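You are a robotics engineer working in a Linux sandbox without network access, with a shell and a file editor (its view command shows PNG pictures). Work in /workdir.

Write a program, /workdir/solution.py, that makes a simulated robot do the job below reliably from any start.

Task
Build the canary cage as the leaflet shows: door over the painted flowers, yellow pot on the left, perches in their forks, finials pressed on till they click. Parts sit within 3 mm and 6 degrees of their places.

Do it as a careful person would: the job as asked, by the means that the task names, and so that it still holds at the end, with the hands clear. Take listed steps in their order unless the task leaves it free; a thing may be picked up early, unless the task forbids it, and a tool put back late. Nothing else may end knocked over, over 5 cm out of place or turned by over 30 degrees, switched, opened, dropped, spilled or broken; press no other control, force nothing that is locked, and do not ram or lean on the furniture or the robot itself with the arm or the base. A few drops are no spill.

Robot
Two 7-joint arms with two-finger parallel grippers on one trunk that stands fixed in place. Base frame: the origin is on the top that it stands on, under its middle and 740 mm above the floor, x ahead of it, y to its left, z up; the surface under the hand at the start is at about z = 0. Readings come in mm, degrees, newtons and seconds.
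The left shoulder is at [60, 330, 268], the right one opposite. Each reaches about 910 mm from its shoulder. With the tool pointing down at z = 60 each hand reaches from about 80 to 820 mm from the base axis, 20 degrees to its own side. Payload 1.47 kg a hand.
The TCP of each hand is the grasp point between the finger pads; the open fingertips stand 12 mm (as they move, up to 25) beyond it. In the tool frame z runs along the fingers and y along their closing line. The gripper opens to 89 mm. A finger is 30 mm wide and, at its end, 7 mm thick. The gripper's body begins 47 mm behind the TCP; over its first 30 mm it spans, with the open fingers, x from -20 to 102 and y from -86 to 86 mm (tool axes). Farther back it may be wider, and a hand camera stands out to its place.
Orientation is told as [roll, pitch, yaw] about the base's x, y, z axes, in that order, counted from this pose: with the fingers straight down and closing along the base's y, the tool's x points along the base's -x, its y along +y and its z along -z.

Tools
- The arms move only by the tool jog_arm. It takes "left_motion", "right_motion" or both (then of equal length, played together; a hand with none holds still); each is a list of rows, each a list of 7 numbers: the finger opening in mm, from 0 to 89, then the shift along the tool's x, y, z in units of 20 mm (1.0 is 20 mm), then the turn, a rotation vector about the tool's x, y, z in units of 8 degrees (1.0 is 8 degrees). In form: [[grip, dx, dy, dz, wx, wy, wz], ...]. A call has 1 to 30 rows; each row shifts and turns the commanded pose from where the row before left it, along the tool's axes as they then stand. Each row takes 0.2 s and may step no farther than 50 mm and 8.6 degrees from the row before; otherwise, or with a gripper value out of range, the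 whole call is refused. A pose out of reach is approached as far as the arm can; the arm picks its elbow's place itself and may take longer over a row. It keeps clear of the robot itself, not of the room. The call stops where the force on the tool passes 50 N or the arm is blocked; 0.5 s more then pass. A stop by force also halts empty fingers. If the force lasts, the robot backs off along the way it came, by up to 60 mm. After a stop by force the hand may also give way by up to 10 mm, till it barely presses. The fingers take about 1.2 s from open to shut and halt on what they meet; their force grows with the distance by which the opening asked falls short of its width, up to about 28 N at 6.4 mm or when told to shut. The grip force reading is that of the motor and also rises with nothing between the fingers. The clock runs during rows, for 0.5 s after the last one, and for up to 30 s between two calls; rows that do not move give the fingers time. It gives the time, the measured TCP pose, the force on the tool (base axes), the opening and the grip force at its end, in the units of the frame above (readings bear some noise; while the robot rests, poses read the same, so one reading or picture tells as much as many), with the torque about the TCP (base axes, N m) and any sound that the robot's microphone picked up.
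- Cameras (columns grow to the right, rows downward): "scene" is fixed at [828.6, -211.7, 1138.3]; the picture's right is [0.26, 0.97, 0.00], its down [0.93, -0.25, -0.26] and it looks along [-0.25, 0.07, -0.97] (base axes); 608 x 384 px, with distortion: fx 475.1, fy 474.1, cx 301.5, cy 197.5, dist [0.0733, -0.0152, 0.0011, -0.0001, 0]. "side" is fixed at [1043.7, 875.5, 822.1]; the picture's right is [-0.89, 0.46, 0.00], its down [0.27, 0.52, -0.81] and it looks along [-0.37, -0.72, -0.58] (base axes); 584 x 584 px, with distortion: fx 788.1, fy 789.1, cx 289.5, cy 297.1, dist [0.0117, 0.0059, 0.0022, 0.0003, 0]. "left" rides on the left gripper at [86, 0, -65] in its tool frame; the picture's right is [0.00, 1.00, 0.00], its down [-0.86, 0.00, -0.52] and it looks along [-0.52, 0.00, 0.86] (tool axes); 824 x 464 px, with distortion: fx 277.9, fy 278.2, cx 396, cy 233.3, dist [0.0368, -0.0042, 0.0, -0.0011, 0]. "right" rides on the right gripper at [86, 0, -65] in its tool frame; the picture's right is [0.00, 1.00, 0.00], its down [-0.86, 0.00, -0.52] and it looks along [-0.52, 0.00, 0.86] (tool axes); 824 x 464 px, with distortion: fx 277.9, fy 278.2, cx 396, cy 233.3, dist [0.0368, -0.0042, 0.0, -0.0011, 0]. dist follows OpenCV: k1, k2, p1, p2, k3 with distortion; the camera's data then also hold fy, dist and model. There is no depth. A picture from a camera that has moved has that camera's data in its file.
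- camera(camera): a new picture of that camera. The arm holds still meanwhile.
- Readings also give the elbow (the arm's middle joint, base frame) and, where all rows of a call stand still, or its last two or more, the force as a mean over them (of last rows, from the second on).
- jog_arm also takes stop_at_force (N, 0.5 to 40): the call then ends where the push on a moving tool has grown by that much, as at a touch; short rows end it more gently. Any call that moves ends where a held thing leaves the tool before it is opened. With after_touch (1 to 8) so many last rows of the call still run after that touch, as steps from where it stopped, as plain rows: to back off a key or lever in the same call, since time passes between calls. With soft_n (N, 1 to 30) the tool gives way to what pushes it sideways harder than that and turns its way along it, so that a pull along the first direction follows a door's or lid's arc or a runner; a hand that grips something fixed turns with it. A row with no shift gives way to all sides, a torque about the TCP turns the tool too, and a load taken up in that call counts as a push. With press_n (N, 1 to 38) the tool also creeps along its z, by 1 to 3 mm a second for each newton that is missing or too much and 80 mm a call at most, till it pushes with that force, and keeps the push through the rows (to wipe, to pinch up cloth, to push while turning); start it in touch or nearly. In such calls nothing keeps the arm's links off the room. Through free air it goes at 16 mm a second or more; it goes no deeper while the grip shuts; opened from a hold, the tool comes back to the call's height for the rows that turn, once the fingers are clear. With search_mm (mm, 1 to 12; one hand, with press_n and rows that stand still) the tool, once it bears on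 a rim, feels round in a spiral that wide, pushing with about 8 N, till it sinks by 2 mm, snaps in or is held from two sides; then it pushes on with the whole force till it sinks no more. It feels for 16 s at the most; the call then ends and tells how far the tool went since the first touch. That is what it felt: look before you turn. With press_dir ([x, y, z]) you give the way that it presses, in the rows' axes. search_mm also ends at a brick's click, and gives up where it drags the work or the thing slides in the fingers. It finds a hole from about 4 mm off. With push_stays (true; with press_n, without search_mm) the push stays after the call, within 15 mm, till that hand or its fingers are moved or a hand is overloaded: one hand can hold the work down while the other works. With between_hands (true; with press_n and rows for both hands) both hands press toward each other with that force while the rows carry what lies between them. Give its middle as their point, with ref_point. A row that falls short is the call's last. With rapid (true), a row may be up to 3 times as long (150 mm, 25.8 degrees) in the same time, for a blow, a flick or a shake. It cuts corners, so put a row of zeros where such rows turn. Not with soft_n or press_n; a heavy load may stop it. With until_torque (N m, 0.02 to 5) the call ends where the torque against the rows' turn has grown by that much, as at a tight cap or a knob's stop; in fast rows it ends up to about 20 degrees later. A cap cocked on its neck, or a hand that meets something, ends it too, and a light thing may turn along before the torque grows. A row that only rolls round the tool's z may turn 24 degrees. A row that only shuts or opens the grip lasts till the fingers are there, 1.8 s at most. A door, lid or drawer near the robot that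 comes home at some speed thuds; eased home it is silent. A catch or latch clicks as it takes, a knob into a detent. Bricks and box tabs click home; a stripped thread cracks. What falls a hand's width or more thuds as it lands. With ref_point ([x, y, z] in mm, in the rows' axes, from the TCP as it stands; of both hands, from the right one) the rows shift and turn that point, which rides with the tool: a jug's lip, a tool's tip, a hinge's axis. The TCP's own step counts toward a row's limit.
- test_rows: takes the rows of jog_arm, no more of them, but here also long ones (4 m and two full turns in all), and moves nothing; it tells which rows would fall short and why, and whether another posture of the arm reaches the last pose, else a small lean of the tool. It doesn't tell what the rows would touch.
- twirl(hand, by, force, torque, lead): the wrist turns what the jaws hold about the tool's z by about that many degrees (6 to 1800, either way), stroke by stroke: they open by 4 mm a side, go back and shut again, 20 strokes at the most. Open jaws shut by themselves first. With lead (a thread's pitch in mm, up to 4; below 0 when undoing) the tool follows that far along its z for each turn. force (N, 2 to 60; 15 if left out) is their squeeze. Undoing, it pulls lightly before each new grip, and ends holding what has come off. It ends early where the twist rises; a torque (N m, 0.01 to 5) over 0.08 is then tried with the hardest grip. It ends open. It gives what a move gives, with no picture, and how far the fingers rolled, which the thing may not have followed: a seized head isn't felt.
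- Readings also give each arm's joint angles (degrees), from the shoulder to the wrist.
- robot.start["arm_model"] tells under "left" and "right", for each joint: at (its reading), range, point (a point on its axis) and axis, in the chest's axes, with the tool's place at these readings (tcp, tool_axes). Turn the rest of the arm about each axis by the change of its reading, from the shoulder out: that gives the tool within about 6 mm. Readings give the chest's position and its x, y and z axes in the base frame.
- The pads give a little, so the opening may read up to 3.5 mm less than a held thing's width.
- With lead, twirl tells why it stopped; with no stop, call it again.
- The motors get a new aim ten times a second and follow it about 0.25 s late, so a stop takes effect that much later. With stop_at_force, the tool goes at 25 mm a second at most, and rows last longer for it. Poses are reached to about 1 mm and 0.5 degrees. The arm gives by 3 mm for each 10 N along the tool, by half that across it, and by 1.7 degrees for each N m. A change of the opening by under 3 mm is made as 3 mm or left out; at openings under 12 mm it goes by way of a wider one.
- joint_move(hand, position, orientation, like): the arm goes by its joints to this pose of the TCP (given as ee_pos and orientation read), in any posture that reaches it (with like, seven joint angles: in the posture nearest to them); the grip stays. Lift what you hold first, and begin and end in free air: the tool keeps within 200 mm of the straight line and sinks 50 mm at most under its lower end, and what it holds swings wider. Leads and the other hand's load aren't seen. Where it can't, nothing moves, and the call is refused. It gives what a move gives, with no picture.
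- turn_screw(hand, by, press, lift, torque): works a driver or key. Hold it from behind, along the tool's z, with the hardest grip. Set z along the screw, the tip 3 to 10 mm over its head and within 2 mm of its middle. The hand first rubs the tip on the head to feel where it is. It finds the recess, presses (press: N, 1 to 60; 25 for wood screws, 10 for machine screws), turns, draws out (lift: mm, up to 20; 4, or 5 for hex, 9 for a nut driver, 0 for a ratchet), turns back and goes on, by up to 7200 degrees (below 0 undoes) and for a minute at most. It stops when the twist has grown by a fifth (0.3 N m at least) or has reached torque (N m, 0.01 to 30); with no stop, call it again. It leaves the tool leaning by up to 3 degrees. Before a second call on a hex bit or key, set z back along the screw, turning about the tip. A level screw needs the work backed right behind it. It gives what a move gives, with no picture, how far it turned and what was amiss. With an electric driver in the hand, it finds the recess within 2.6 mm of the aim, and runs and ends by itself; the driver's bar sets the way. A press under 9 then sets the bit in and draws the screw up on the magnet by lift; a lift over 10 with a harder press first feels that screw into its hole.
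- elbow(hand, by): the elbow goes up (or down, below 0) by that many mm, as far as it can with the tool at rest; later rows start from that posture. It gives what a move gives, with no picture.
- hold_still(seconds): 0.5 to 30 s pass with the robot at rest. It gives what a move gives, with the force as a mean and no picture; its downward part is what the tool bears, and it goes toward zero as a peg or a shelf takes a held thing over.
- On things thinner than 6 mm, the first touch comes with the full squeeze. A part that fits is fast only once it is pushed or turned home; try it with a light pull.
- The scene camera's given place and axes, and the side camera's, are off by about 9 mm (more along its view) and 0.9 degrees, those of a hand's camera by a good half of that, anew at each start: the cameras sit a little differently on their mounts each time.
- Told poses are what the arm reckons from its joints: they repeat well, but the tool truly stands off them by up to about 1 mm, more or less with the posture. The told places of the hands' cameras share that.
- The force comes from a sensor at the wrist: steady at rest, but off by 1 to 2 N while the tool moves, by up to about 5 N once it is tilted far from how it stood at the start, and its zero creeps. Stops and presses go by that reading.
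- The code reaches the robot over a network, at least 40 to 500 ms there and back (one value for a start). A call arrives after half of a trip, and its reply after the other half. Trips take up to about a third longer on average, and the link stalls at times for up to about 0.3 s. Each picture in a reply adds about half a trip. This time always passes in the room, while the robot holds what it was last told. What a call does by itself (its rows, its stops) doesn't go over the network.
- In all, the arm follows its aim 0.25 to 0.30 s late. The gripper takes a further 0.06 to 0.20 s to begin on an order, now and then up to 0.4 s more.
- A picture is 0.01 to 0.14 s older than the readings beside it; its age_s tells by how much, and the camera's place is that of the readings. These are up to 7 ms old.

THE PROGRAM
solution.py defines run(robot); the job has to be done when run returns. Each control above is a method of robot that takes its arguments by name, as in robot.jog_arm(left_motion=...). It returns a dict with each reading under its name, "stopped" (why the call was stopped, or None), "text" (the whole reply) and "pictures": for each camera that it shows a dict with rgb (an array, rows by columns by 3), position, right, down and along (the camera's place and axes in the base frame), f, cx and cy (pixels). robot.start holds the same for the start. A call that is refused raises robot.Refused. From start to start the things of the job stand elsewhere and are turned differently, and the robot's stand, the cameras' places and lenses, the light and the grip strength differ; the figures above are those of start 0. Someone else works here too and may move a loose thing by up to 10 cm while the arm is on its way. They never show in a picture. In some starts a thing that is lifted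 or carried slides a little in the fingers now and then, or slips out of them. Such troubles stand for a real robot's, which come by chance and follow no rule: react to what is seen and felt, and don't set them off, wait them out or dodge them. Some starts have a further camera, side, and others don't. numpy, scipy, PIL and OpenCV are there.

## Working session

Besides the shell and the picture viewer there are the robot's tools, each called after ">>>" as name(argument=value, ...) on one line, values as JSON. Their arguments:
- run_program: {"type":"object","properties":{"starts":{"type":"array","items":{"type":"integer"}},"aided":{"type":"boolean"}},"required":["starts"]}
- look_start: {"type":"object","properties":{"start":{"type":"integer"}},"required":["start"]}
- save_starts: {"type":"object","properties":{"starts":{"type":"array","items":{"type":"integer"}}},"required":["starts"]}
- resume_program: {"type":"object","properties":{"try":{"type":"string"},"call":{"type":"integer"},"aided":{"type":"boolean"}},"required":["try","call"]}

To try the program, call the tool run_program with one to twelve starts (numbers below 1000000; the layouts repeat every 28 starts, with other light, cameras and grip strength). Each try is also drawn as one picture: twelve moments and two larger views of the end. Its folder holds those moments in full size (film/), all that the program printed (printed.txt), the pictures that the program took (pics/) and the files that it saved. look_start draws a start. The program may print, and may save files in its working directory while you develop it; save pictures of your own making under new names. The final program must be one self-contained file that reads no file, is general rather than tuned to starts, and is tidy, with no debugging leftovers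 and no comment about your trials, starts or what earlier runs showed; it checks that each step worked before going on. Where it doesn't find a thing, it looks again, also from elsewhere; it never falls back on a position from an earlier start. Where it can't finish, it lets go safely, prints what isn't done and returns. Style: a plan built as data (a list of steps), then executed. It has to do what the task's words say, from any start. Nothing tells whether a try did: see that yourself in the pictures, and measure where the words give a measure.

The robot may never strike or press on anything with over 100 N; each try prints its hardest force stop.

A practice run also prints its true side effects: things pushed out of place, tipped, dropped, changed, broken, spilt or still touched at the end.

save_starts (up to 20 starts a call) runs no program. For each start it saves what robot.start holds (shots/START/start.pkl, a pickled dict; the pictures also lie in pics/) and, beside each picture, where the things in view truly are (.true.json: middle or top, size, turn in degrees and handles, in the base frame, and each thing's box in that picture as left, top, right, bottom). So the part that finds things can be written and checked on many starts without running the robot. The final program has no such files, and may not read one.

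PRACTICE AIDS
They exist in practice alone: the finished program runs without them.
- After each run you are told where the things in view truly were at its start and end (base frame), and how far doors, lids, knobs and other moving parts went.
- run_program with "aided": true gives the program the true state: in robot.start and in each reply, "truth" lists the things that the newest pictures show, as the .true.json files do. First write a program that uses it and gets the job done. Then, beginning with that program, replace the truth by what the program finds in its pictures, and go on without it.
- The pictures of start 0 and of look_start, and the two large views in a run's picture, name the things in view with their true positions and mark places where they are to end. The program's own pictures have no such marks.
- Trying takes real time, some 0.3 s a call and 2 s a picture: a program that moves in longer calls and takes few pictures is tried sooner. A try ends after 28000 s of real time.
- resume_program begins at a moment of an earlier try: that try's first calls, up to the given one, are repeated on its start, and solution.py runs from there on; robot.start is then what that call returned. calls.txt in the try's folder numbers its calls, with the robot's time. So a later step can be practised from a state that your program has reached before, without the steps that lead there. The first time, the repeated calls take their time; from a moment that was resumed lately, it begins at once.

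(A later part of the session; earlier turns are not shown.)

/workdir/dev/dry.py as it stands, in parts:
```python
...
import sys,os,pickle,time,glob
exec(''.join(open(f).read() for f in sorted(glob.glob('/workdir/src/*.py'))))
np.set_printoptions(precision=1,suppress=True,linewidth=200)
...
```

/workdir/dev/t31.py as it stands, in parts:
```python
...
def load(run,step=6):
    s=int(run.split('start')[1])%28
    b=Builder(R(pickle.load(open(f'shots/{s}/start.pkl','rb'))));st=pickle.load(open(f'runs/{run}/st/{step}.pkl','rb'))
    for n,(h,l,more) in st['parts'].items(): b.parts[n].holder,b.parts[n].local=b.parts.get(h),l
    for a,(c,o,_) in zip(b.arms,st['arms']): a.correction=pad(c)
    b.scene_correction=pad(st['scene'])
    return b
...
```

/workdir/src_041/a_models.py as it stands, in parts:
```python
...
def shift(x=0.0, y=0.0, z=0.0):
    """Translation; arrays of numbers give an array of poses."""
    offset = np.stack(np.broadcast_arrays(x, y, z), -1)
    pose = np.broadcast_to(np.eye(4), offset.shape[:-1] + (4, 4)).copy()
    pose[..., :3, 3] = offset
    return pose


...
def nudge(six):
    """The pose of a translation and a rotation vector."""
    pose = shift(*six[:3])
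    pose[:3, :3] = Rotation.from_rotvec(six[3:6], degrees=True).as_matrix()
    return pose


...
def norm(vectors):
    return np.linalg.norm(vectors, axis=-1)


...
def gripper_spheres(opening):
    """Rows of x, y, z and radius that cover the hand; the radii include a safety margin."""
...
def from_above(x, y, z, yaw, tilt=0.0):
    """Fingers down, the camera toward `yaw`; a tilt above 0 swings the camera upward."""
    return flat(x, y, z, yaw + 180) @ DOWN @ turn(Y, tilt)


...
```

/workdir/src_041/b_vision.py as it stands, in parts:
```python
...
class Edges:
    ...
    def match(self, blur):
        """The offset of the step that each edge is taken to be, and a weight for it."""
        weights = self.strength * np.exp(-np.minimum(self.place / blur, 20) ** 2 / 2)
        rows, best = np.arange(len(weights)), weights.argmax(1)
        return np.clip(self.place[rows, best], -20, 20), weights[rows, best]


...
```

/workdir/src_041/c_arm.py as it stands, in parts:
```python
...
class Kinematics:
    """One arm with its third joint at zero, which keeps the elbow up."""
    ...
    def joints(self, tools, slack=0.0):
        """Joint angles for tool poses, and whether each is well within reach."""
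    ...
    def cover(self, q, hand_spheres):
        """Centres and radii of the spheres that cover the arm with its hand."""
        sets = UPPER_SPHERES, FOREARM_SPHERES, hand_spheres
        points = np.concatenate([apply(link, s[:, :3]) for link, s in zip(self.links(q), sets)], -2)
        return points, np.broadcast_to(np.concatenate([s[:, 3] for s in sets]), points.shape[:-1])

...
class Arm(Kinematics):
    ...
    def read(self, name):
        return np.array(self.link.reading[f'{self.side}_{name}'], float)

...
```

>>> run_program(starts=[57], aided=true)

```text
start 57: the program ran to its end; ended at 112 s after 164 calls; force stops 0; side effects: none; picture: runs/042_start57/film.png
truly, at the start (base frame, mm): cage base middle [475.0, -3.0, 17.0], turned -131.0 degrees; floor tray middle [726.0, -75.0, 23.0], turned 134.0 degrees; cage roof middle [671.0, -223.0, 65.0], turned 137.0 degrees; corner post middle [90.0, 193.0, 106.0], turned 131.0 degrees; corner post middle [132.0, 229.0, 106.0], turned 131.0 degrees; corner post middle [173.0, 265.0, 106.0], turned 131.0 degrees; corner post middle [215.0, 301.0, 106.0], turned 131.0 degrees; door panel middle [299.0, 164.0, 84.0], turned 131.0 degrees; back panel middle [266.0, 136.0, 84.0], turned -49.0 degrees; end panel middle [200.0, 126.0, 84.0], turned 131.0 degrees; end panel middle [164.0, 95.0, 84.0], turned 131.0 degrees; perch middle [360.0, 177.0, 28.0], turned 131.0 degrees; perch middle [393.0, 205.0, 28.0], turned 131.0 degrees; seed pot middle [289.0, 268.0, 29.0], turned 131.0 degrees; water pot middle [320.0, 343.0, 29.0], turned -136.0 degrees; finial middle [830.0, -150.0, 23.0], turned 117.0 degrees
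truly, at the end (base frame, mm): cage base middle [475.0, -3.0, 17.0], turned -131.0 degrees; floor tray middle [726.0, -75.0, 23.0], turned 134.0 degrees; cage roof middle [671.0, -223.0, 65.0], turned 137.0 degrees; corner post middle [90.0, 193.0, 106.0], turned 131.0 degrees; corner post middle [132.0, 229.0, 106.0], turned 131.0 degrees; corner post middle [173.0, 265.0, 106.0], turned 131.0 degrees; corner post middle [215.0, 301.0, 106.0], turned 131.0 degrees; door panel middle [299.0, 164.0, 84.0], turned 131.0 degrees; back panel middle [266.0, 136.0, 84.0], turned -49.0 degrees; end panel middle [200.0, 126.0, 84.0], turned 131.0 degrees; end panel middle [164.0, 95.0, 84.0], turned 131.0 degrees; perch middle [360.0, 177.0, 28.0], turned 131.0 degrees; perch middle [393.0, 205.0, 28.0], turned 131.0 degrees; seed pot middle [289.0, 268.0, 29.0], turned 131.0 degrees; water pot middle [320.0, 343.0, 29.0], turned -136.0 degrees; finial middle [830.0, -150.0, 23.0], turned 117.0 degrees
```

```bash
cd /workdir && cp solution_041.py solution.py; cut -c1-420 runs/042_start57/probe.txt; ls runs/042_start57/pics | head -40
```

```text
(27, -32) yaw 130 post 1 tilt 0 [ 0.  0. -1.] right hand would fall short: row 3, 4 (row 3: the arm would meet the other arm; short by 44.0 mm and 0.0 degrees; another posture of the arm reaches the last pose)
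(27, -32) yaw 130 post 1 tilt 15 [-0.17  0.2  -0.97] every row is in reach
(27, -32) yaw 130 post 1 tilt 30 [-0.32  0.38 -0.87] every row is in reach
(27, -32) yaw 130 post 2 tilt 0 [ 0.  0. -1.] right hand would fall short: row 1, 2, 3, 4, 5 (row 1: the arm would meet the other arm; short by 26.0 mm and 0.0 degrees; no clear posture reaches the last pose from here)
(27, -32) yaw 130 post 2 tilt 15 [-0.17  0.2  -0.97] right hand would fall short: row 1, 2, 3, 4, 5 (row 1: the arm would meet the other arm; short by 13.0 mm and 1.0 degrees; no clear posture reaches the last pose from here)
(27, -32) yaw 130 post 2 tilt 30 [-0.32  0.38 -0.87] right hand would fall short: row 2, 3, 4, 5 (row 2: the arm would meet the other arm; short by 60.0 mm and 0.0 degrees; no clear posture reaches the last pose from here)
(27, -32) yaw 130 post 3 tilt 0 [ 0.  0. -1.] right hand would fall short: row 1, 2, 3, 4, 5 (row 1: the arm would meet the other arm; short by 66.0 mm and 0.0 degrees; no clear posture reaches the last pose from here)
(27, -32) yaw 130 post 3 tilt 15 [-0.17  0.2  -0.97] right hand would fall short: row 1, 2, 3, 4, 5 (row 1: the arm would meet the other arm; short by 32.0 mm and 2.0 degrees; no clear posture reaches the last pose from here)
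(27, -32) yaw 130 post 3 tilt 30 [-0.32  0.38 -0.87] right hand would fall short: row 2, 3, 4, 5 (row 2: the arm would meet the other arm; short by 48.0 mm and 0.0 degrees; no clear posture reaches the last pose from here)
(27, -32) yaw 130 post 4 tilt 0 [ 0.  0. -1.] right hand would fall short: row 1, 2, 3, 4, 5 (row 1: the arm would meet the other arm; short by 89.0 mm and 0.0 degrees; no clear posture reaches the last pose from here)
(27, -32) yaw 130 post 4 tilt 15 [-0.17  0.2  -0.97] right hand would fall short: row 1, 2, 3, 4, 5 (row 1: the arm would meet the other arm; short by 54.0 mm and 3.0 degrees; no clear posture reaches the last pose from here)
(27, -32) yaw 130 post 4 tilt 30 [-0.32  0.38 -0.87] right hand would fall short: row 1, 2, 3, 4, 5 (row 1: the arm would meet the other arm; short by 7.0 mm and 1.0 degrees; no clear posture reaches the last pose from here)
(27, -32) yaw 40 post 1 tilt 0 [ 0.  0. -1.] every row is in reach
(27, -32) yaw 40 post 2 tilt 0 [ 0.  0. -1.] right hand would fall short: row 1, 2, 3, 4, 5 (row 1: the arm would meet the other arm; short by 18.0 mm and 0.0 degrees; no clear posture reaches the last pose from here)
(27, -32) yaw 40 post 3 tilt 0 [ 0.  0. -1.] right hand would fall short: row 1, 2, 3, 4, 5 (row 1: the arm would meet the other arm; short by 66.0 mm and 0.0 degrees; no clear posture reaches the last pose from here)
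(27, -32) yaw 40 post 4 tilt 0 [ 0.  0. -1.] right hand would fall short: row 1, 2, 3, 4, 5 (row 1: the arm would meet the other arm; short by 82.0 mm and 0.0 degrees; no clear posture reaches the last pose from here)
(27, -32) yaw -50 post 1 tilt 0 [ 0.  0. -1.] right hand would fall short: row 3, 4 (row 3: the arm would meet the other arm; short by 45.0 mm and 0.0 degrees; another posture of the arm reaches the last pose)
(27, -32) yaw -50 post 1 tilt 15 [-0.17  0.2  -0.97] every row is in reach
(27, -32) yaw -50 post 1 tilt 30 [-0.32  0.38 -0.87] every row is in reach
(27, -32) yaw -50 post 2 tilt 0 [ 0.  0. -1.] right hand would fall short: row 1, 2, 3, 4, 5 (row 1: the arm would meet the other arm; short by 26.0 mm and 0.0 degrees; no clear posture reaches the last pose from here)
(27, -32) yaw -50 post 2 tilt 15 [-0.17  0.2  -0.97] right hand would fall short: row 1, 2, 3, 4, 5 (row 1: the arm would meet the other arm; short by 14.0 mm and 1.0 degrees; no clear posture reaches the last pose from here)
(27, -32) yaw -50 post 2 tilt 30 [-0.32  0.38 -0.87] right hand would fall short: row 2, 3, 4, 5 (row 2: the arm would meet the other arm; short by 61.0 mm and 0.0 degrees; no clear posture reaches the last pose from here)
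(27, -32) yaw -50 post 3 tilt 0 [ 0.  0. -1.] right hand would fall short: row 1, 2, 3, 4, 5 (row 1: the arm would meet the other arm; short by 32.0 mm and 0.0 degrees; no clear posture reaches the last pose from here)
(27, -32) yaw -50 post 3 tilt 15 [-0.17  0.2  -0.97] right hand would fall short: row 1, 2, 3, 4, 5 (row 1: the arm would meet the other arm; short by 17.0 mm and 1.0 degrees; no clear posture reaches the last pose from here)
(27, -32) yaw -50 post 3 tilt 30 [-0.32  0.38 -0.87] right hand would fall short: row 3, 4, 5 (row 3: the arm would meet the other arm; short by 36.0 mm and 0.0 degrees; no clear posture reaches the last pose from here)
(27, -32) yaw -50 post 4 tilt 0 [ 0.  0. -1.] right hand would fall short: row 1, 2, 3, 4, 5 (row 1: the arm would meet the other arm; short by 45.0 mm and 0.0 degrees; no clear posture reaches the last pose from here)
(27, -32) yaw -50 post 4 tilt 15 [-0.17  0.2  -0.97] right hand would fall short: row 1, 2, 3, 4, 5 (row 1: the arm would meet the other arm; short by 18.0 mm and 1.0 degrees; no clear posture reaches the last pose from here)
(27, -32) yaw -50 post 4 tilt 30 [-0.32  0.38 -0.87] right hand would fall short: row 1, 2, 3, 4, 5 (row 1: the arm would meet the other arm; short by 6.0 mm and 1.0 degrees; no clear posture reaches the last pose from here)
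(60, -20) yaw 130 post 1 tilt 0 [ 0.  0. -1.] right hand would fall short: row 1, 2, 3, 4, 5 (row 1: the arm would meet the other arm; short by 39.0 mm and 0.0 degrees; no clear posture reaches the last pose from here)
(60, -20) yaw 130 post 1 tilt 15 [-0.17  0.2  -0.97] right hand would fall short: row 1, 2, 3, 4, 5 (row 1: the arm would meet the other arm; short by 21.0 mm and 1.0 degrees; no clear posture reaches the last pose from here)
(60, -20) yaw 130 post 1 tilt 30 [-0.32  0.38 -0.87] right hand would fall short: row 4, 5 (row 4: the arm would meet the other arm; short by 30.0 mm and 0.0 degrees; no clear posture reaches the last pose from here)
(60, -20) yaw 130 post 2 tilt 0 [ 0.  0. -1.] right hand would fall short: row 1, 2, 3, 4, 5 (row 1: the arm would meet the other arm; short by 98.0 mm and 0.0 degrees; no clear posture reaches the last pose from here)
(60, -20) yaw 130 post 2 tilt 15 [-0.17  0.2  -0.97] right hand would fall short: row 1, 2, 3, 4, 5 (row 1: the arm would meet the other arm; short by 63.0 mm and 4.0 degrees; no clear posture reaches the last pose from here)
(60, -20) yaw 130 post 2 tilt 30 [-0.32  0.38 -0.87] right hand would fall short: row 1, 2, 3, 4, 5 (row 1: the arm would meet the other arm; short by 20.0 mm and 3.0 degrees; no clear posture reaches the last pose from here)
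(60, -20) yaw 130 post 3 tilt 0 [ 0.  0. -1.] right hand would fall short: row 1, 2, 3, 4, 5 (row 1: the arm would meet the other arm; short by 105.0 mm and 0.0 degrees; no clear posture reaches the last pose from here)
(60, -20) yaw 130 post 3 tilt 15 [-0.17  0.2  -0.97] right hand would fall short: row 1, 2, 3, 4, 5 (row 1: the arm would meet the other arm; short by 73.0 mm and 5.0 degrees; no clear posture reaches the last pose from here)
(60, -20) yaw 130 post 3 tilt 30 [-0.32  0.38 -0.87] right hand would fall short: row 1, 2, 3, 4, 5 (row 1: the arm would meet the other arm; short by 35.0 mm and 5.0 degrees; no clear posture reaches the last pose from here)
(60, -20) yaw 130 post 4 tilt 0 [ 0.  0. -1.] right hand would fall short: row 1, 2, 3, 4, 5 (row 1: the arm would meet the other arm; short by 112.0 mm and 0.0 degrees; no clear posture reaches the last pose from here)
(60, -20) yaw 130 post 4 tilt 15 [-0.17  0.2  -0.97] right hand would fall short: row 1, 2, 3, 4, 5 (row 1: the arm would meet the other arm; short by 77.0 mm and 5.0 degrees; no clear posture reaches the last pose from here)
(60, -20) yaw 130 post 4 tilt 30 [-0.32  0.38 -0.87] right hand would fall short: row 1, 2, 3, 4, 5 (row 1: the arm would meet the other arm; short by 35.0 mm and 5.0 degrees; no clear posture reaches the last pose from here)
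(60, -20) yaw 40 post 1 tilt 0 [ 0.  0. -1.] right hand would fall short: row 1, 2, 3, 4, 5 (row 1: the arm would meet the other arm; short by 6.0 mm and 0.0 degrees; no clear posture reaches the last pose from here; it does with the tool turned by [11.0, 10.0, 0.0] degrees about the base axes)
(60, -20) yaw 40 post 2 tilt 0 [ 0.  0. -1.] right hand would fall short: row 1, 2, 3, 4, 5 (row 1: the arm would meet the other arm; short by 87.0 mm and 0.0 degrees; no clear posture reaches the last pose from here)
(60, -20) yaw 40 post 3 tilt 0 [ 0.  0. -1.] right hand would fall short: row 1, 2, 3, 4, 5 (row 1: the arm would meet the other arm; short by 97.0 mm and 0.0 degrees; no clear posture reaches the last pose from here)
(60, -20) yaw 40 post 4 tilt 0 [ 0.  0. -1.] right hand would fall short: row 1, 2, 3, 4, 5 (row 1: the arm would meet the other arm; short by 106.0 mm and 0.0 degrees; no clear posture reaches the last pose from here)
(60, -20) yaw -50 post 1 tilt 0 [ 0.  0. -1.] right hand would fall short: row 1, 2, 3, 4, 5 (row 1: the arm would meet the other arm; short by 39.0 mm and 0.0 degrees; no clear posture reaches the last pose from here)
(60, -20) yaw -50 post 1 tilt 15 [-0.17  0.2  -0.97] right hand would fall short: row 1, 2, 3, 4, 5 (row 1: the arm would meet the other arm; short by 21.0 mm and 1.0 degrees; no clear posture reaches the last pose from here)
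(60, -20) yaw -50 post 1 tilt 30 [-0.32  0.38 -0.87] right hand would fall short: row 4, 5 (row 4: the arm would meet the other arm; short by 21.0 mm and 0.0 degrees; no clear posture reaches the last pose from here)
(60, -20) yaw -50 post 2 tilt 0 [ 0.  0. -1.] right hand would fall short: row 1, 2, 3, 4, 5 (row 1: the arm would meet the other arm; short by 54.0 mm and 0.0 degrees; no clear posture reaches the last pose from here)
(60, -20) yaw -50 post 2 tilt 15 [-0.17  0.2  -0.97] right hand would fall short: row 1, 2, 3, 4, 5 (row 1: the arm would meet the other arm; short by 22.0 mm and 1.0 degrees; no clear posture reaches the last pose from here)
(60, -20) yaw -50 post 2 tilt 30 [-0.32  0.38 -0.87] right hand would fall short: row 1, 3, 4, 5 (row 1: the arm would meet the other arm; short by 7.0 mm and 1.0 degrees; no clear posture reaches the last pose from here)
(60, -20) yaw -50 post 3 tilt 0 [ 0.  0. -1.] right hand would fall short: row 1, 2, 3, 4, 5 (row 1: the arm would meet the other arm; short by 62.0 mm and 0.0 degrees; no clear posture reaches the last pose from here)
(60, -20) yaw -50 post 3 tilt 15 [-0.17  0.2  -0.97] right hand would fall short: row 1, 2, 3, 4, 5 (row 1: the arm would meet the other arm; short by 29.0 mm and 2.0 degrees; no clear posture reaches the last pose from here)
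(60, -20) yaw -50 post 3 tilt 30 [-0.32  0.38 -0.87] right hand would fall short: row 1, 2, 3, 4, 5 (row 1: the arm would meet the other arm; short by 8.0 mm and 1.0 degrees; no clear posture reaches the last pose from here)
(60, -20) yaw -50 post 4 tilt 0 [ 0.  0. -1.] right hand would fall short: row 1, 2, 3, 4, 5 (row 1: the arm would meet the other arm; short by 65.0 mm and 0.0 degrees; no clear posture reaches the last pose from here)
(60, -20) yaw -50 post 4 tilt 15 [-0.17  0.2  -0.97] right hand would fall short: row 1, 2, 3, 4, 5 (row 1: the arm would meet the other arm; short by 30.0 mm and 2.0 degrees; no clear posture reaches the last pose from here)
(60, -20) yaw -50 post 4 tilt 30 [-0.32  0.38 -0.87] right hand would fall short: row 4, 5 (row 4: the arm would meet the other arm; short by 7.0 mm and 0.0 degrees; no clear posture reaches the last pose from here)
(90, -10) yaw 130 post 1 tilt 0 [ 0.  0. -1.] right hand would fall short: row 1, 2, 3, 4, 5 (row 1: the arm would meet the other arm; short by 97.0 mm and 0.0 degrees; no clear posture reaches the last pose from here)
(90, -10) yaw 130 post 1 tilt 15 [-0.17  0.2  -0.97] right hand would fall short: row 1, 2, 3, 4, 5 (row 1: the arm would meet the other arm; short by 50.0 mm and 3.0 degrees; no clear posture reaches the last pose from here)
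(90, -10) yaw 130 post 1 tilt 30 [-0.32  0.38 -0.87] right hand would fall short: row 2, 3, 4, 5 (row 2: the arm would meet the other arm; short by 16.0 mm and 0.0 degrees; no clear posture reaches the last pose from here)
(90, -10) yaw 130 post 2 tilt 0 [ 0.  0. -1.] right hand would fall short: row 1, 2, 3, 4, 5 (row 1: the arm would meet the other arm; short by 103.0 mm and 0.0 degrees; no clear posture reaches the last pose from here)
(90, -10) yaw 130 post 2 tilt 15 [-0.17  0.2  -0.97] right hand would fall short: row 1, 2, 3, 4, 5 (row 1: the arm would meet the other arm; short by 71.0 mm and 5.0 degrees; no clear posture reaches the last pose from here)
(90, -10) yaw 130 post 2 tilt 30 [-0.32  0.38 -0.87] right hand would fall short: row 1, 2, 3, 4, 5 (row 1: the arm would meet the other arm; short by 31.0 mm and 4.0 degrees; no clear posture reaches the last pose from here)
(90, -10) yaw 130 post 3 tilt 0 [ 0.  0. -1.] right hand would fall short: row 1, 2, 3, 4, 5 (row 1: the arm would meet the other arm; short by 102.0 mm and 0.0 degrees; no clear posture reaches the last pose from here)
(90, -10) yaw 130 post 3 tilt 15 [-0.17  0.2  -0.97] right hand would fall short: row 1, 2, 3, 4, 5 (row 1: the arm would meet the other arm; short by 69.0 mm and 5.0 degrees; no clear posture reaches the last pose from here)
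(90, -10) yaw 130 post 3 tilt 30 [-0.32  0.38 -0.87] right hand would fall short: row 1, 2, 3, 4, 5 (row 1: the arm would meet the other arm; short by 27.0 mm and 4.0 degrees; no clear posture reaches the last pose from here; it does with the tool turned by [28.0, 0.0, -11.0] degrees about the base axes)
(90, -10) yaw 130 post 4 tilt 0 [ 0.  0. -1.] right hand would fall short: row 1, 2, 3, 4, 5 (row 1: the arm would meet the other arm; short by 86.0 mm and 0.0 degrees; no clear posture reaches the last pose from here; it does with the tool turned by [23.0, 19.0, 0.0] degrees about the base axes)
(90, -10) yaw 130 post 4 tilt 15 [-0.17  0.2  -0.97] right hand would fall short: row 1, 2, 3, 5 (row 1: the arm would meet the other arm; short by 21.0 mm and 1.0 degrees; no clear posture reaches the last pose from here; it does with the tool turned by [11.0, 10.0, 0.0] degrees about the base axes)
(90, -10) yaw 130 post 4 tilt 30 [-0.32  0.38 -0.87] every row is in reach
(90, -10) yaw 40 post 1 tilt 0 [ 0.  0. -1.] right hand would fall short: row 1, 2, 3, 4, 5 (row 1: the arm would meet the other arm; short by 80.0 mm and 0.0 degrees; no clear posture reaches the last pose from here)
(90, -10) yaw 40 post 2 tilt 0 [ 0.  0. -1.] right hand would fall short: row 1, 2, 3, 4, 5 (row 1: the arm would meet the other arm; short by 94.0 mm and 0.0 degrees; no clear posture reaches the last pose from here)
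(90, -10) yaw 40 post 3 tilt 0 [ 0.  0. -1.] right hand would fall short: row 1, 2, 3, 4, 5 (row 1: the arm would meet the other arm; short by 93.0 mm and 0.0 degrees; no clear posture reaches the last pose from here)
(90, -10) yaw 40 post 4 tilt 0 [ 0.  0. -1.] right hand would fall short: row 1, 2, 3, 4, 5 (row 1: the arm would meet the other arm; short by 30.0 mm and 0.0 degrees; no clear posture reaches the last pose from here; it does with the tool turned by [11.0, 10.0, 0.0] degrees about the base axes)
(90, -10) yaw -50 post 1 tilt 0 [ 0.  0. -1.] right hand would fall short: row 1, 2, 3, 4, 5 (row 1: the arm would meet the other arm; short by 42.0 mm and 0.0 degrees; no clear posture reaches the last pose from here)
(90, -10) yaw -50 post 1 tilt 15 [-0.17  0.2  -0.97] right hand would fall short: row 2, 3, 4, 5 (row 2: the arm would meet the other arm; short by 20.0 mm and 0.0 degrees; no clear posture reaches the last pose from here)
(90, -10) yaw -50 post 1 tilt 30 [-0.32  0.38 -0.87] right hand would fall short: row 4, 5 (row 4: the arm would meet the other arm; short by 6.0 mm and 0.0 degrees; no clear posture reaches the last pose from here)
(90, -10) yaw -50 post 2 tilt 0 [ 0.  0. -1.] right hand would fall short: row 1, 2, 3, 4, 5 (row 1: the arm would meet the other arm; short by 59.0 mm and 0.0 degrees; no clear posture reaches the last pose from here)
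(90, -10) yaw -50 post 2 tilt 15 [-0.17  0.2  -0.97] right hand would fall short: row 1, 2, 3, 4, 5 (row 1: the arm would meet the other arm; short by 25.0 mm and 2.0 degrees; no clear posture reaches the last pose from here)
(90, -10) yaw -50 post 2 tilt 30 [-0.32  0.38 -0.87] right hand would fall short: row 3, 4, 5 (row 3: the arm would meet the other arm; short by 3.0 mm and 0.0 degrees; no clear posture reaches the last pose from here; it does with the tool turned by [14.0, 0.0, -5.0] degrees about the base axes)
(90, -10) yaw -50 post 3 tilt 0 [ 0.  0. -1.] right hand would fall short: row 1, 2, 3, 4, 5 (row 1: the arm would meet the other arm; short by 57.0 mm and 0.0 degrees; no clear posture reaches the last pose from here)
(90, -10) yaw -50 post 3 tilt 15 [-0.17  0.2  -0.97] right hand would fall short: row 1, 2, 3, 4, 5 (row 1: the arm would meet the other arm; short by 22.0 mm and 1.0 degrees; no clear posture reaches the last pose from here)
(90, -10) yaw -50 post 3 tilt 30 [-0.32  0.38 -0.87] right hand would fall short: row 5 (row 5: the arm would meet the other arm; short by 49.0 mm and 0.0 degrees; no clear posture reaches the last pose from here; it does with the tool turned by [17.0, -20.0, -15.0] degrees about the base axes)
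(90, -10) yaw -50 post 4 tilt 0 [ 0.  0. -1.] right hand would fall short: row 1, 2, 3, 4, 5 (row 1: the arm would meet the other arm; short by 19.0 mm and 0.0 degrees; no clear posture reaches the last pose from here; it does with the tool turned by [11.0, 10.0, 0.0] degrees about the base axes)
(90, -10) yaw -50 post 4 tilt 15 [-0.17  0.2  -0.97] every row is in reach
(90, -10) yaw -50 post 4 tilt 30 [-0.32  0.38 -0.87] every row is in reach
(125, -10) yaw 130 post 1 tilt 0 [ 0.  0. -1.] right hand would fall short: row 1, 2, 3, 4, 5 (row 1: the arm would meet the other arm; short by 85.0 mm and 0.0 degrees; no clear posture reaches the last pose from here)
(125, -10) yaw 130 post 1 tilt 15 [-0.17  0.2  -0.97] right hand would fall short: row 1, 2, 3, 4, 5 (row 1: the arm would meet the other arm; short by 47.0 mm and 3.0 degrees; no clear posture reaches the last pose from here; it does with the tool turned by [23.0, 19.0, 0.0] degrees about the base axes)
(125, -10) yaw 130 post 1 tilt 30 [-0.32  0.38 -0.87] right hand would fall short: row 3, 4, 5 (row 3: the arm would meet the other arm; short by 44.0 mm and 0.0 degrees; no clear posture reaches the last pose from here; it does with the tool turned by [2.0, 14.0, 5.0] degrees about the base axes)
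(125, -10) yaw 130 post 2 tilt 0 [ 0.  0. -1.] right hand would fall short: row 1, 2, 3, 4, 5 (row 1: the arm would meet the other arm; short by 79.0 mm and 0.0 degrees; no clear posture reaches the last pose from here)
(125, -10) yaw 130 post 2 tilt 15 [-0.17  0.2  -0.97] right hand would fall short: row 1, 2, 3, 4, 5 (row 1: the arm would meet the other arm; short by 46.0 mm and 3.0 degrees; no clear posture reaches the last pose from here; it does with the tool turned by [23.0, 19.0, 0.0] degrees about the base axes)
(125, -10) yaw 130 post 2 tilt 30 [-0.32  0.38 -0.87] right hand would fall short: row 2, 3, 4, 5 (row 2: the arm would meet the other arm; short by 60.0 mm and 0.0 degrees; no clear posture reaches the last pose from here; it does with the tool turned by [11.0, 10.0, 0.0] degrees about the base axes)
(125, -10) yaw 130 post 3 tilt 0 [ 0.  0. -1.] right hand would fall short: row 1, 2, 3, 4, 5 (row 1: the arm would meet the other arm; short by 79.0 mm and 0.0 degrees; no clear posture reaches the last pose from here)
(125, -10) yaw 130 post 3 tilt 15 [-0.17  0.2  -0.97] right hand would fall short: row 1, 2, 3, 4, 5 (row 1: the arm would meet the other arm; short by 42.0 mm and 3.0 degrees; no clear posture reaches the last pose from here; it does with the tool turned by [23.0, 19.0, 0.0] degrees about the base axes)
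(125, -10) yaw 130 post 3 tilt 30 [-0.32  0.38 -0.87] right hand would fall short: row 5 (row 5: the arm would meet the other arm; short by 54.0 mm and 0.0 degrees; no clear posture reaches the last pose from here; it does with the tool turned by [2.0, 14.0, 5.0] degrees about the base axes)
(125, -10) yaw 130 post 4 tilt 0 [ 0.  0. -1.] right hand would fall short: row 1, 2, 3, 4, 5 (row 1: the arm would meet the other arm; short by 81.0 mm and 0.0 degrees; no clear posture reaches the last pose from here; it does with the tool turned by [10.0, -11.0, 0.0] degrees about the base axes)
(125, -10) yaw 130 post 4 tilt 15 [-0.17  0.2  -0.97] right hand would fall short: row 1, 2, 3, 4, 5 (row 1: the arm would meet the other arm; short by 24.0 mm and 2.0 degrees; no clear posture reaches the last pose from here; it does with the tool turned by [11.0, 10.0, 0.0] degrees about the base axes)
(125, -10) yaw 130 post 4 tilt 30 [-0.32  0.38 -0.87] every row is in reach
(125, -10) yaw 40 post 1 tilt 0 [ 0.  0. -1.] right hand would fall short: row 1, 2, 3, 4, 5 (row 1: the arm would meet the other arm; short by 74.0 mm and 0.0 degrees; no clear posture reaches the last pose from here)
(125, -10) yaw 40 post 2 tilt 0 [ 0.  0. -1.] right hand would fall short: row 1, 2, 3, 4, 5 (row 1: the arm would meet the other arm; short by 69.0 mm and 0.0 degrees; no clear posture reaches the last pose from here)
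(125, -10) yaw 40 post 3 tilt 0 [ 0.  0. -1.] right hand would fall short: row 1, 2, 3, 4, 5 (row 1: the arm would meet the other arm; short by 47.0 mm and 0.0 degrees; no clear posture reaches the last pose from here; it does with the tool turned by [23.0, 19.0, 0.0] degrees about the base axes)
(125, -10) yaw 40 post 4 tilt 0 [ 0.  0. -1.] right hand would fall short: row 1, 2, 3, 4, 5 (row 1: the arm would meet the other arm; short by 36.0 mm and 0.0 degrees; no clear posture reaches the last pose from here; it does with the tool turned by [11.0, 10.0, 0.0] degrees about the base axes)
(125, -10) yaw -50 post 1 tilt 0 [ 0.  0. -1.] right hand would fall short: row 1, 2, 3, 4, 5 (row 1: the arm would meet the other arm; short by 37.0 mm and 0.0 degrees; no clear posture reaches the last pose from here; it does with the tool turned by [23.0, 19.0, 0.0] degrees about the base axes)
(125, -10) yaw -50 post 1 tilt 15 [-0.17  0.2  -0.97] right hand would fall short: row 5 (row 5: the arm would meet the other arm; short by 48.0 mm and 0.0 degrees; no clear posture reaches the last pose from here; it does with the tool turned by [11.0, 10.0, 0.0] degrees about the base axes)
(125, -10) yaw -50 post 1 tilt 30 [-0.32  0.38 -0.87] every row is in reach
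(125, -10) yaw -50 post 2 tilt 0 [ 0.  0. -1.] right hand would fall short: row 1, 2, 3, 4, 5 (row 1: the arm would meet the other arm; short by 37.0 mm and 0.0 degrees; no clear posture reaches the last pose from here; it does with the tool turned by [23.0, 19.0, 0.0] degrees about the base axes)
(125, -10) yaw -50 post 2 tilt 15 [-0.17  0.2  -0.97] right hand would fall short: row 4, 5 (row 4: the arm would meet the other arm; short by 6.0 mm and 0.0 degrees; no clear posture reaches the last pose from here; it does with the tool turned by [2.0, 15.0, 3.0] degrees about the base axes)
(125, -10) yaw -50 post 2 tilt 30 [-0.32  0.38 -0.87] every row is in reach
(125, -10) yaw -50 post 3 tilt 0 [ 0.  0. -1.] right hand would fall short: row 1, 2, 3, 4, 5 (row 1: the arm would meet the other arm; short by 21.0 mm and 0.0 degrees; no clear posture reaches the last pose from here; it does with the tool turned by [11.0, 10.0, 0.0] degrees about the base axes)
(125, -10) yaw -50 post 3 tilt 15 [-0.17  0.2  -0.97] every row is in reach
(125, -10) yaw -50 post 3 tilt 30 [-0.32  0.38 -0.87] every row is in reach
(125, -10) yaw -50 post 4 tilt 0 [ 0.  0. -1.] every row is in reach
(125, -10) yaw -50 post 4 tilt 15 [-0.17  0.2  -0.97] every row is in reach
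(125, -10) yaw -50 post 4 tilt 30 [-0.32  0.38 -0.87] every row is in reach
000_left.json
000_left.png
000_right.json
000_right.png
000_scene.json
000_scene.png
000_side.json
000_side.png
008_scene.json
008_scene.png
009_side.json
009_side.png
052_scene.json
052_scene.png
053_side.json
053_side.png
096_scene.json
096_scene.png
097_side.json
097_side.png
140_scene.json
140_scene.png
141_side.json
141_side.png
```

```bash
cd /workdir && cat > dev/t91.py <<'E'
import glob,json,re,sys
exec(''.join(open(f).read() for f in sorted(glob.glob('/workdir/src/*.py'))))
np.set_printoptions(precision=1,suppress=True,linewidth=200)
out=[]
for s in range(28):
    P=[]
    for f in glob.glob(f'shots/{s}/**/*.true.json',recursive=True):
        T=json.load(open(f));T=T.get('things',T) if isinstance(T,dict) else T
        P+=[t.get('centre') or t.get('middle') for t in T if 'post' in t['name']]
    P=np.array(P)[:,:2]
    out.append((round(min(norm(P-(60,y)).min() for y in(330,-330))),s))
print(sorted(out))
R=Kinematics((60,-330,268));posts=(215,302),(173,266),(131,230),(89,195)
rows=[]
for l in open('runs/042_start57/probe.txt'):
    m=re.match(r'\((\d+), (-?\d+)\) yaw (-?\d+) post (\d) tilt (\d+)',l);sw,pi,yaw,po,tilt=map(int,m.groups())
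    if sw!=125: continue
    bad=re.search(r'short: row ([\d, ]+)',l);bad=[int(x) for x in bad.group(1).replace(',',' ').split()] if bad else []
    t=shift(*posts[po-1],182)@nudge(np.r_[0,0,0,tilt*np.array([.766,.643,0])])@from_above(0,0,0,yaw)
    way=np.array([shift(z=60)@t@shift(z=-55),t@shift(z=-55),t,shift(z=40)@t,shift(z=100)@t])
    P,r=R.cover(R.joints(way)[0],gripper_spheres(30));d=norm(P[...,:2]-(60,330))-r
    print(yaw,po,tilt,' '.join('%s%4.0f(z%3.0f)'%('X' if i+1 in bad else ' ',d[i].min(),P[i,d[i].argmin(),2]) for i in range(5)))
E
python dev/t91.py
```

```text
[(124, 1), (371, 25), (372, 6), (373, 12), (374, 0), (375, 2), (378, 4), (378, 5), (378, 9), (378, 10), (378, 15), (378, 19), (378, 21), (378, 23), (378, 24), (378, 27), (379, 7), (381, 14), (382, 3), (383, 13), (384, 8), (384, 22), (385, 20), (390, 16), (391, 17), (391, 18), (394, 11), (396, 26)]
130 1 0 X  78(z374) X  78(z314) X  78(z259) X  78(z299) X  78(z359)
130 1 15 X  95(z392) X  95(z332) X  88(z278) X  88(z318) X  88(z378)
130 1 30   123(z399)   123(z339) X 103(z291) X 103(z331) X 103(z391)
130 2 0 X  29(z374) X  29(z314) X  29(z259) X  29(z299) X  29(z359)
130 2 15 X  58(z392) X  58(z332) X  46(z278) X  46(z318) X  46(z378)
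130 2 30    94(z399) X  94(z339) X  69(z291) X  69(z331) X  69(z391)
130 3 0 X  10(z374) X  10(z314) X  10(z259) X  10(z299) X  10(z359)
130 3 15 X  46(z392) X  46(z332) X  32(z278) X  32(z318) X  32(z378)
130 3 30    86(z399)    86(z339)    59(z291)    59(z331) X  59(z391)
130 4 0 X  45(z374) X  45(z314) X  45(z259) X  45(z299) X  45(z359)
130 4 15 X  69(z392) X  69(z332) X  59(z278) X  59(z318) X  59(z378)
130 4 30   102(z399)   102(z339)    79(z291)    79(z331)    79(z391)
40 1 0 X 103(z522) X 103(z462) X 103(z407) X 103(z447) X 103(z507)
40 2 0 X  64(z349) X  64(z289) X  64(z234) X  64(z274) X  64(z334)
40 3 0 X  51(z349) X  51(z289) X  51(z234) X  51(z274) X  51(z334)
40 4 0 X  73(z357) X  73(z297) X  73(z242) X  73(z282) X  73(z342)
-50 1 0 X  99(z394) X  99(z334) X  99(z279) X  99(z319) X  99(z379)
-50 1 15   128(z400)   128(z340)   117(z287)   117(z327) X 117(z387)
-50 1 30   147(z278)   147(z218)   125(z170)   125(z210)   125(z270)
-50 2 0 X  63(z394) X  63(z334) X  63(z279) X  63(z319) X  63(z379)
-50 2 15   100(z400)   100(z340)    87(z287) X  87(z327) X  87(z387)
-50 2 30   126(z278)   126(z218)    99(z170)    99(z210)    99(z270)
-50 3 0 X  52(z394) X  52(z334) X  52(z279) X  52(z319) X  52(z379)
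-50 3 15    92(z400)    92(z340)    78(z287)    78(z327)    78(z387)
-50 3 30   124(z278)   124(z218)    97(z170)    97(z210)    97(z270)
-50 4 0    74(z394)    74(z334)    74(z279)    74(z319)    74(z379)
-50 4 15   108(z400)   108(z340)    96(z287)    96(z327)    96(z387)
-50 4 30   132(z278)   132(z218)   106(z170)   106(z210)   106(z270)
```

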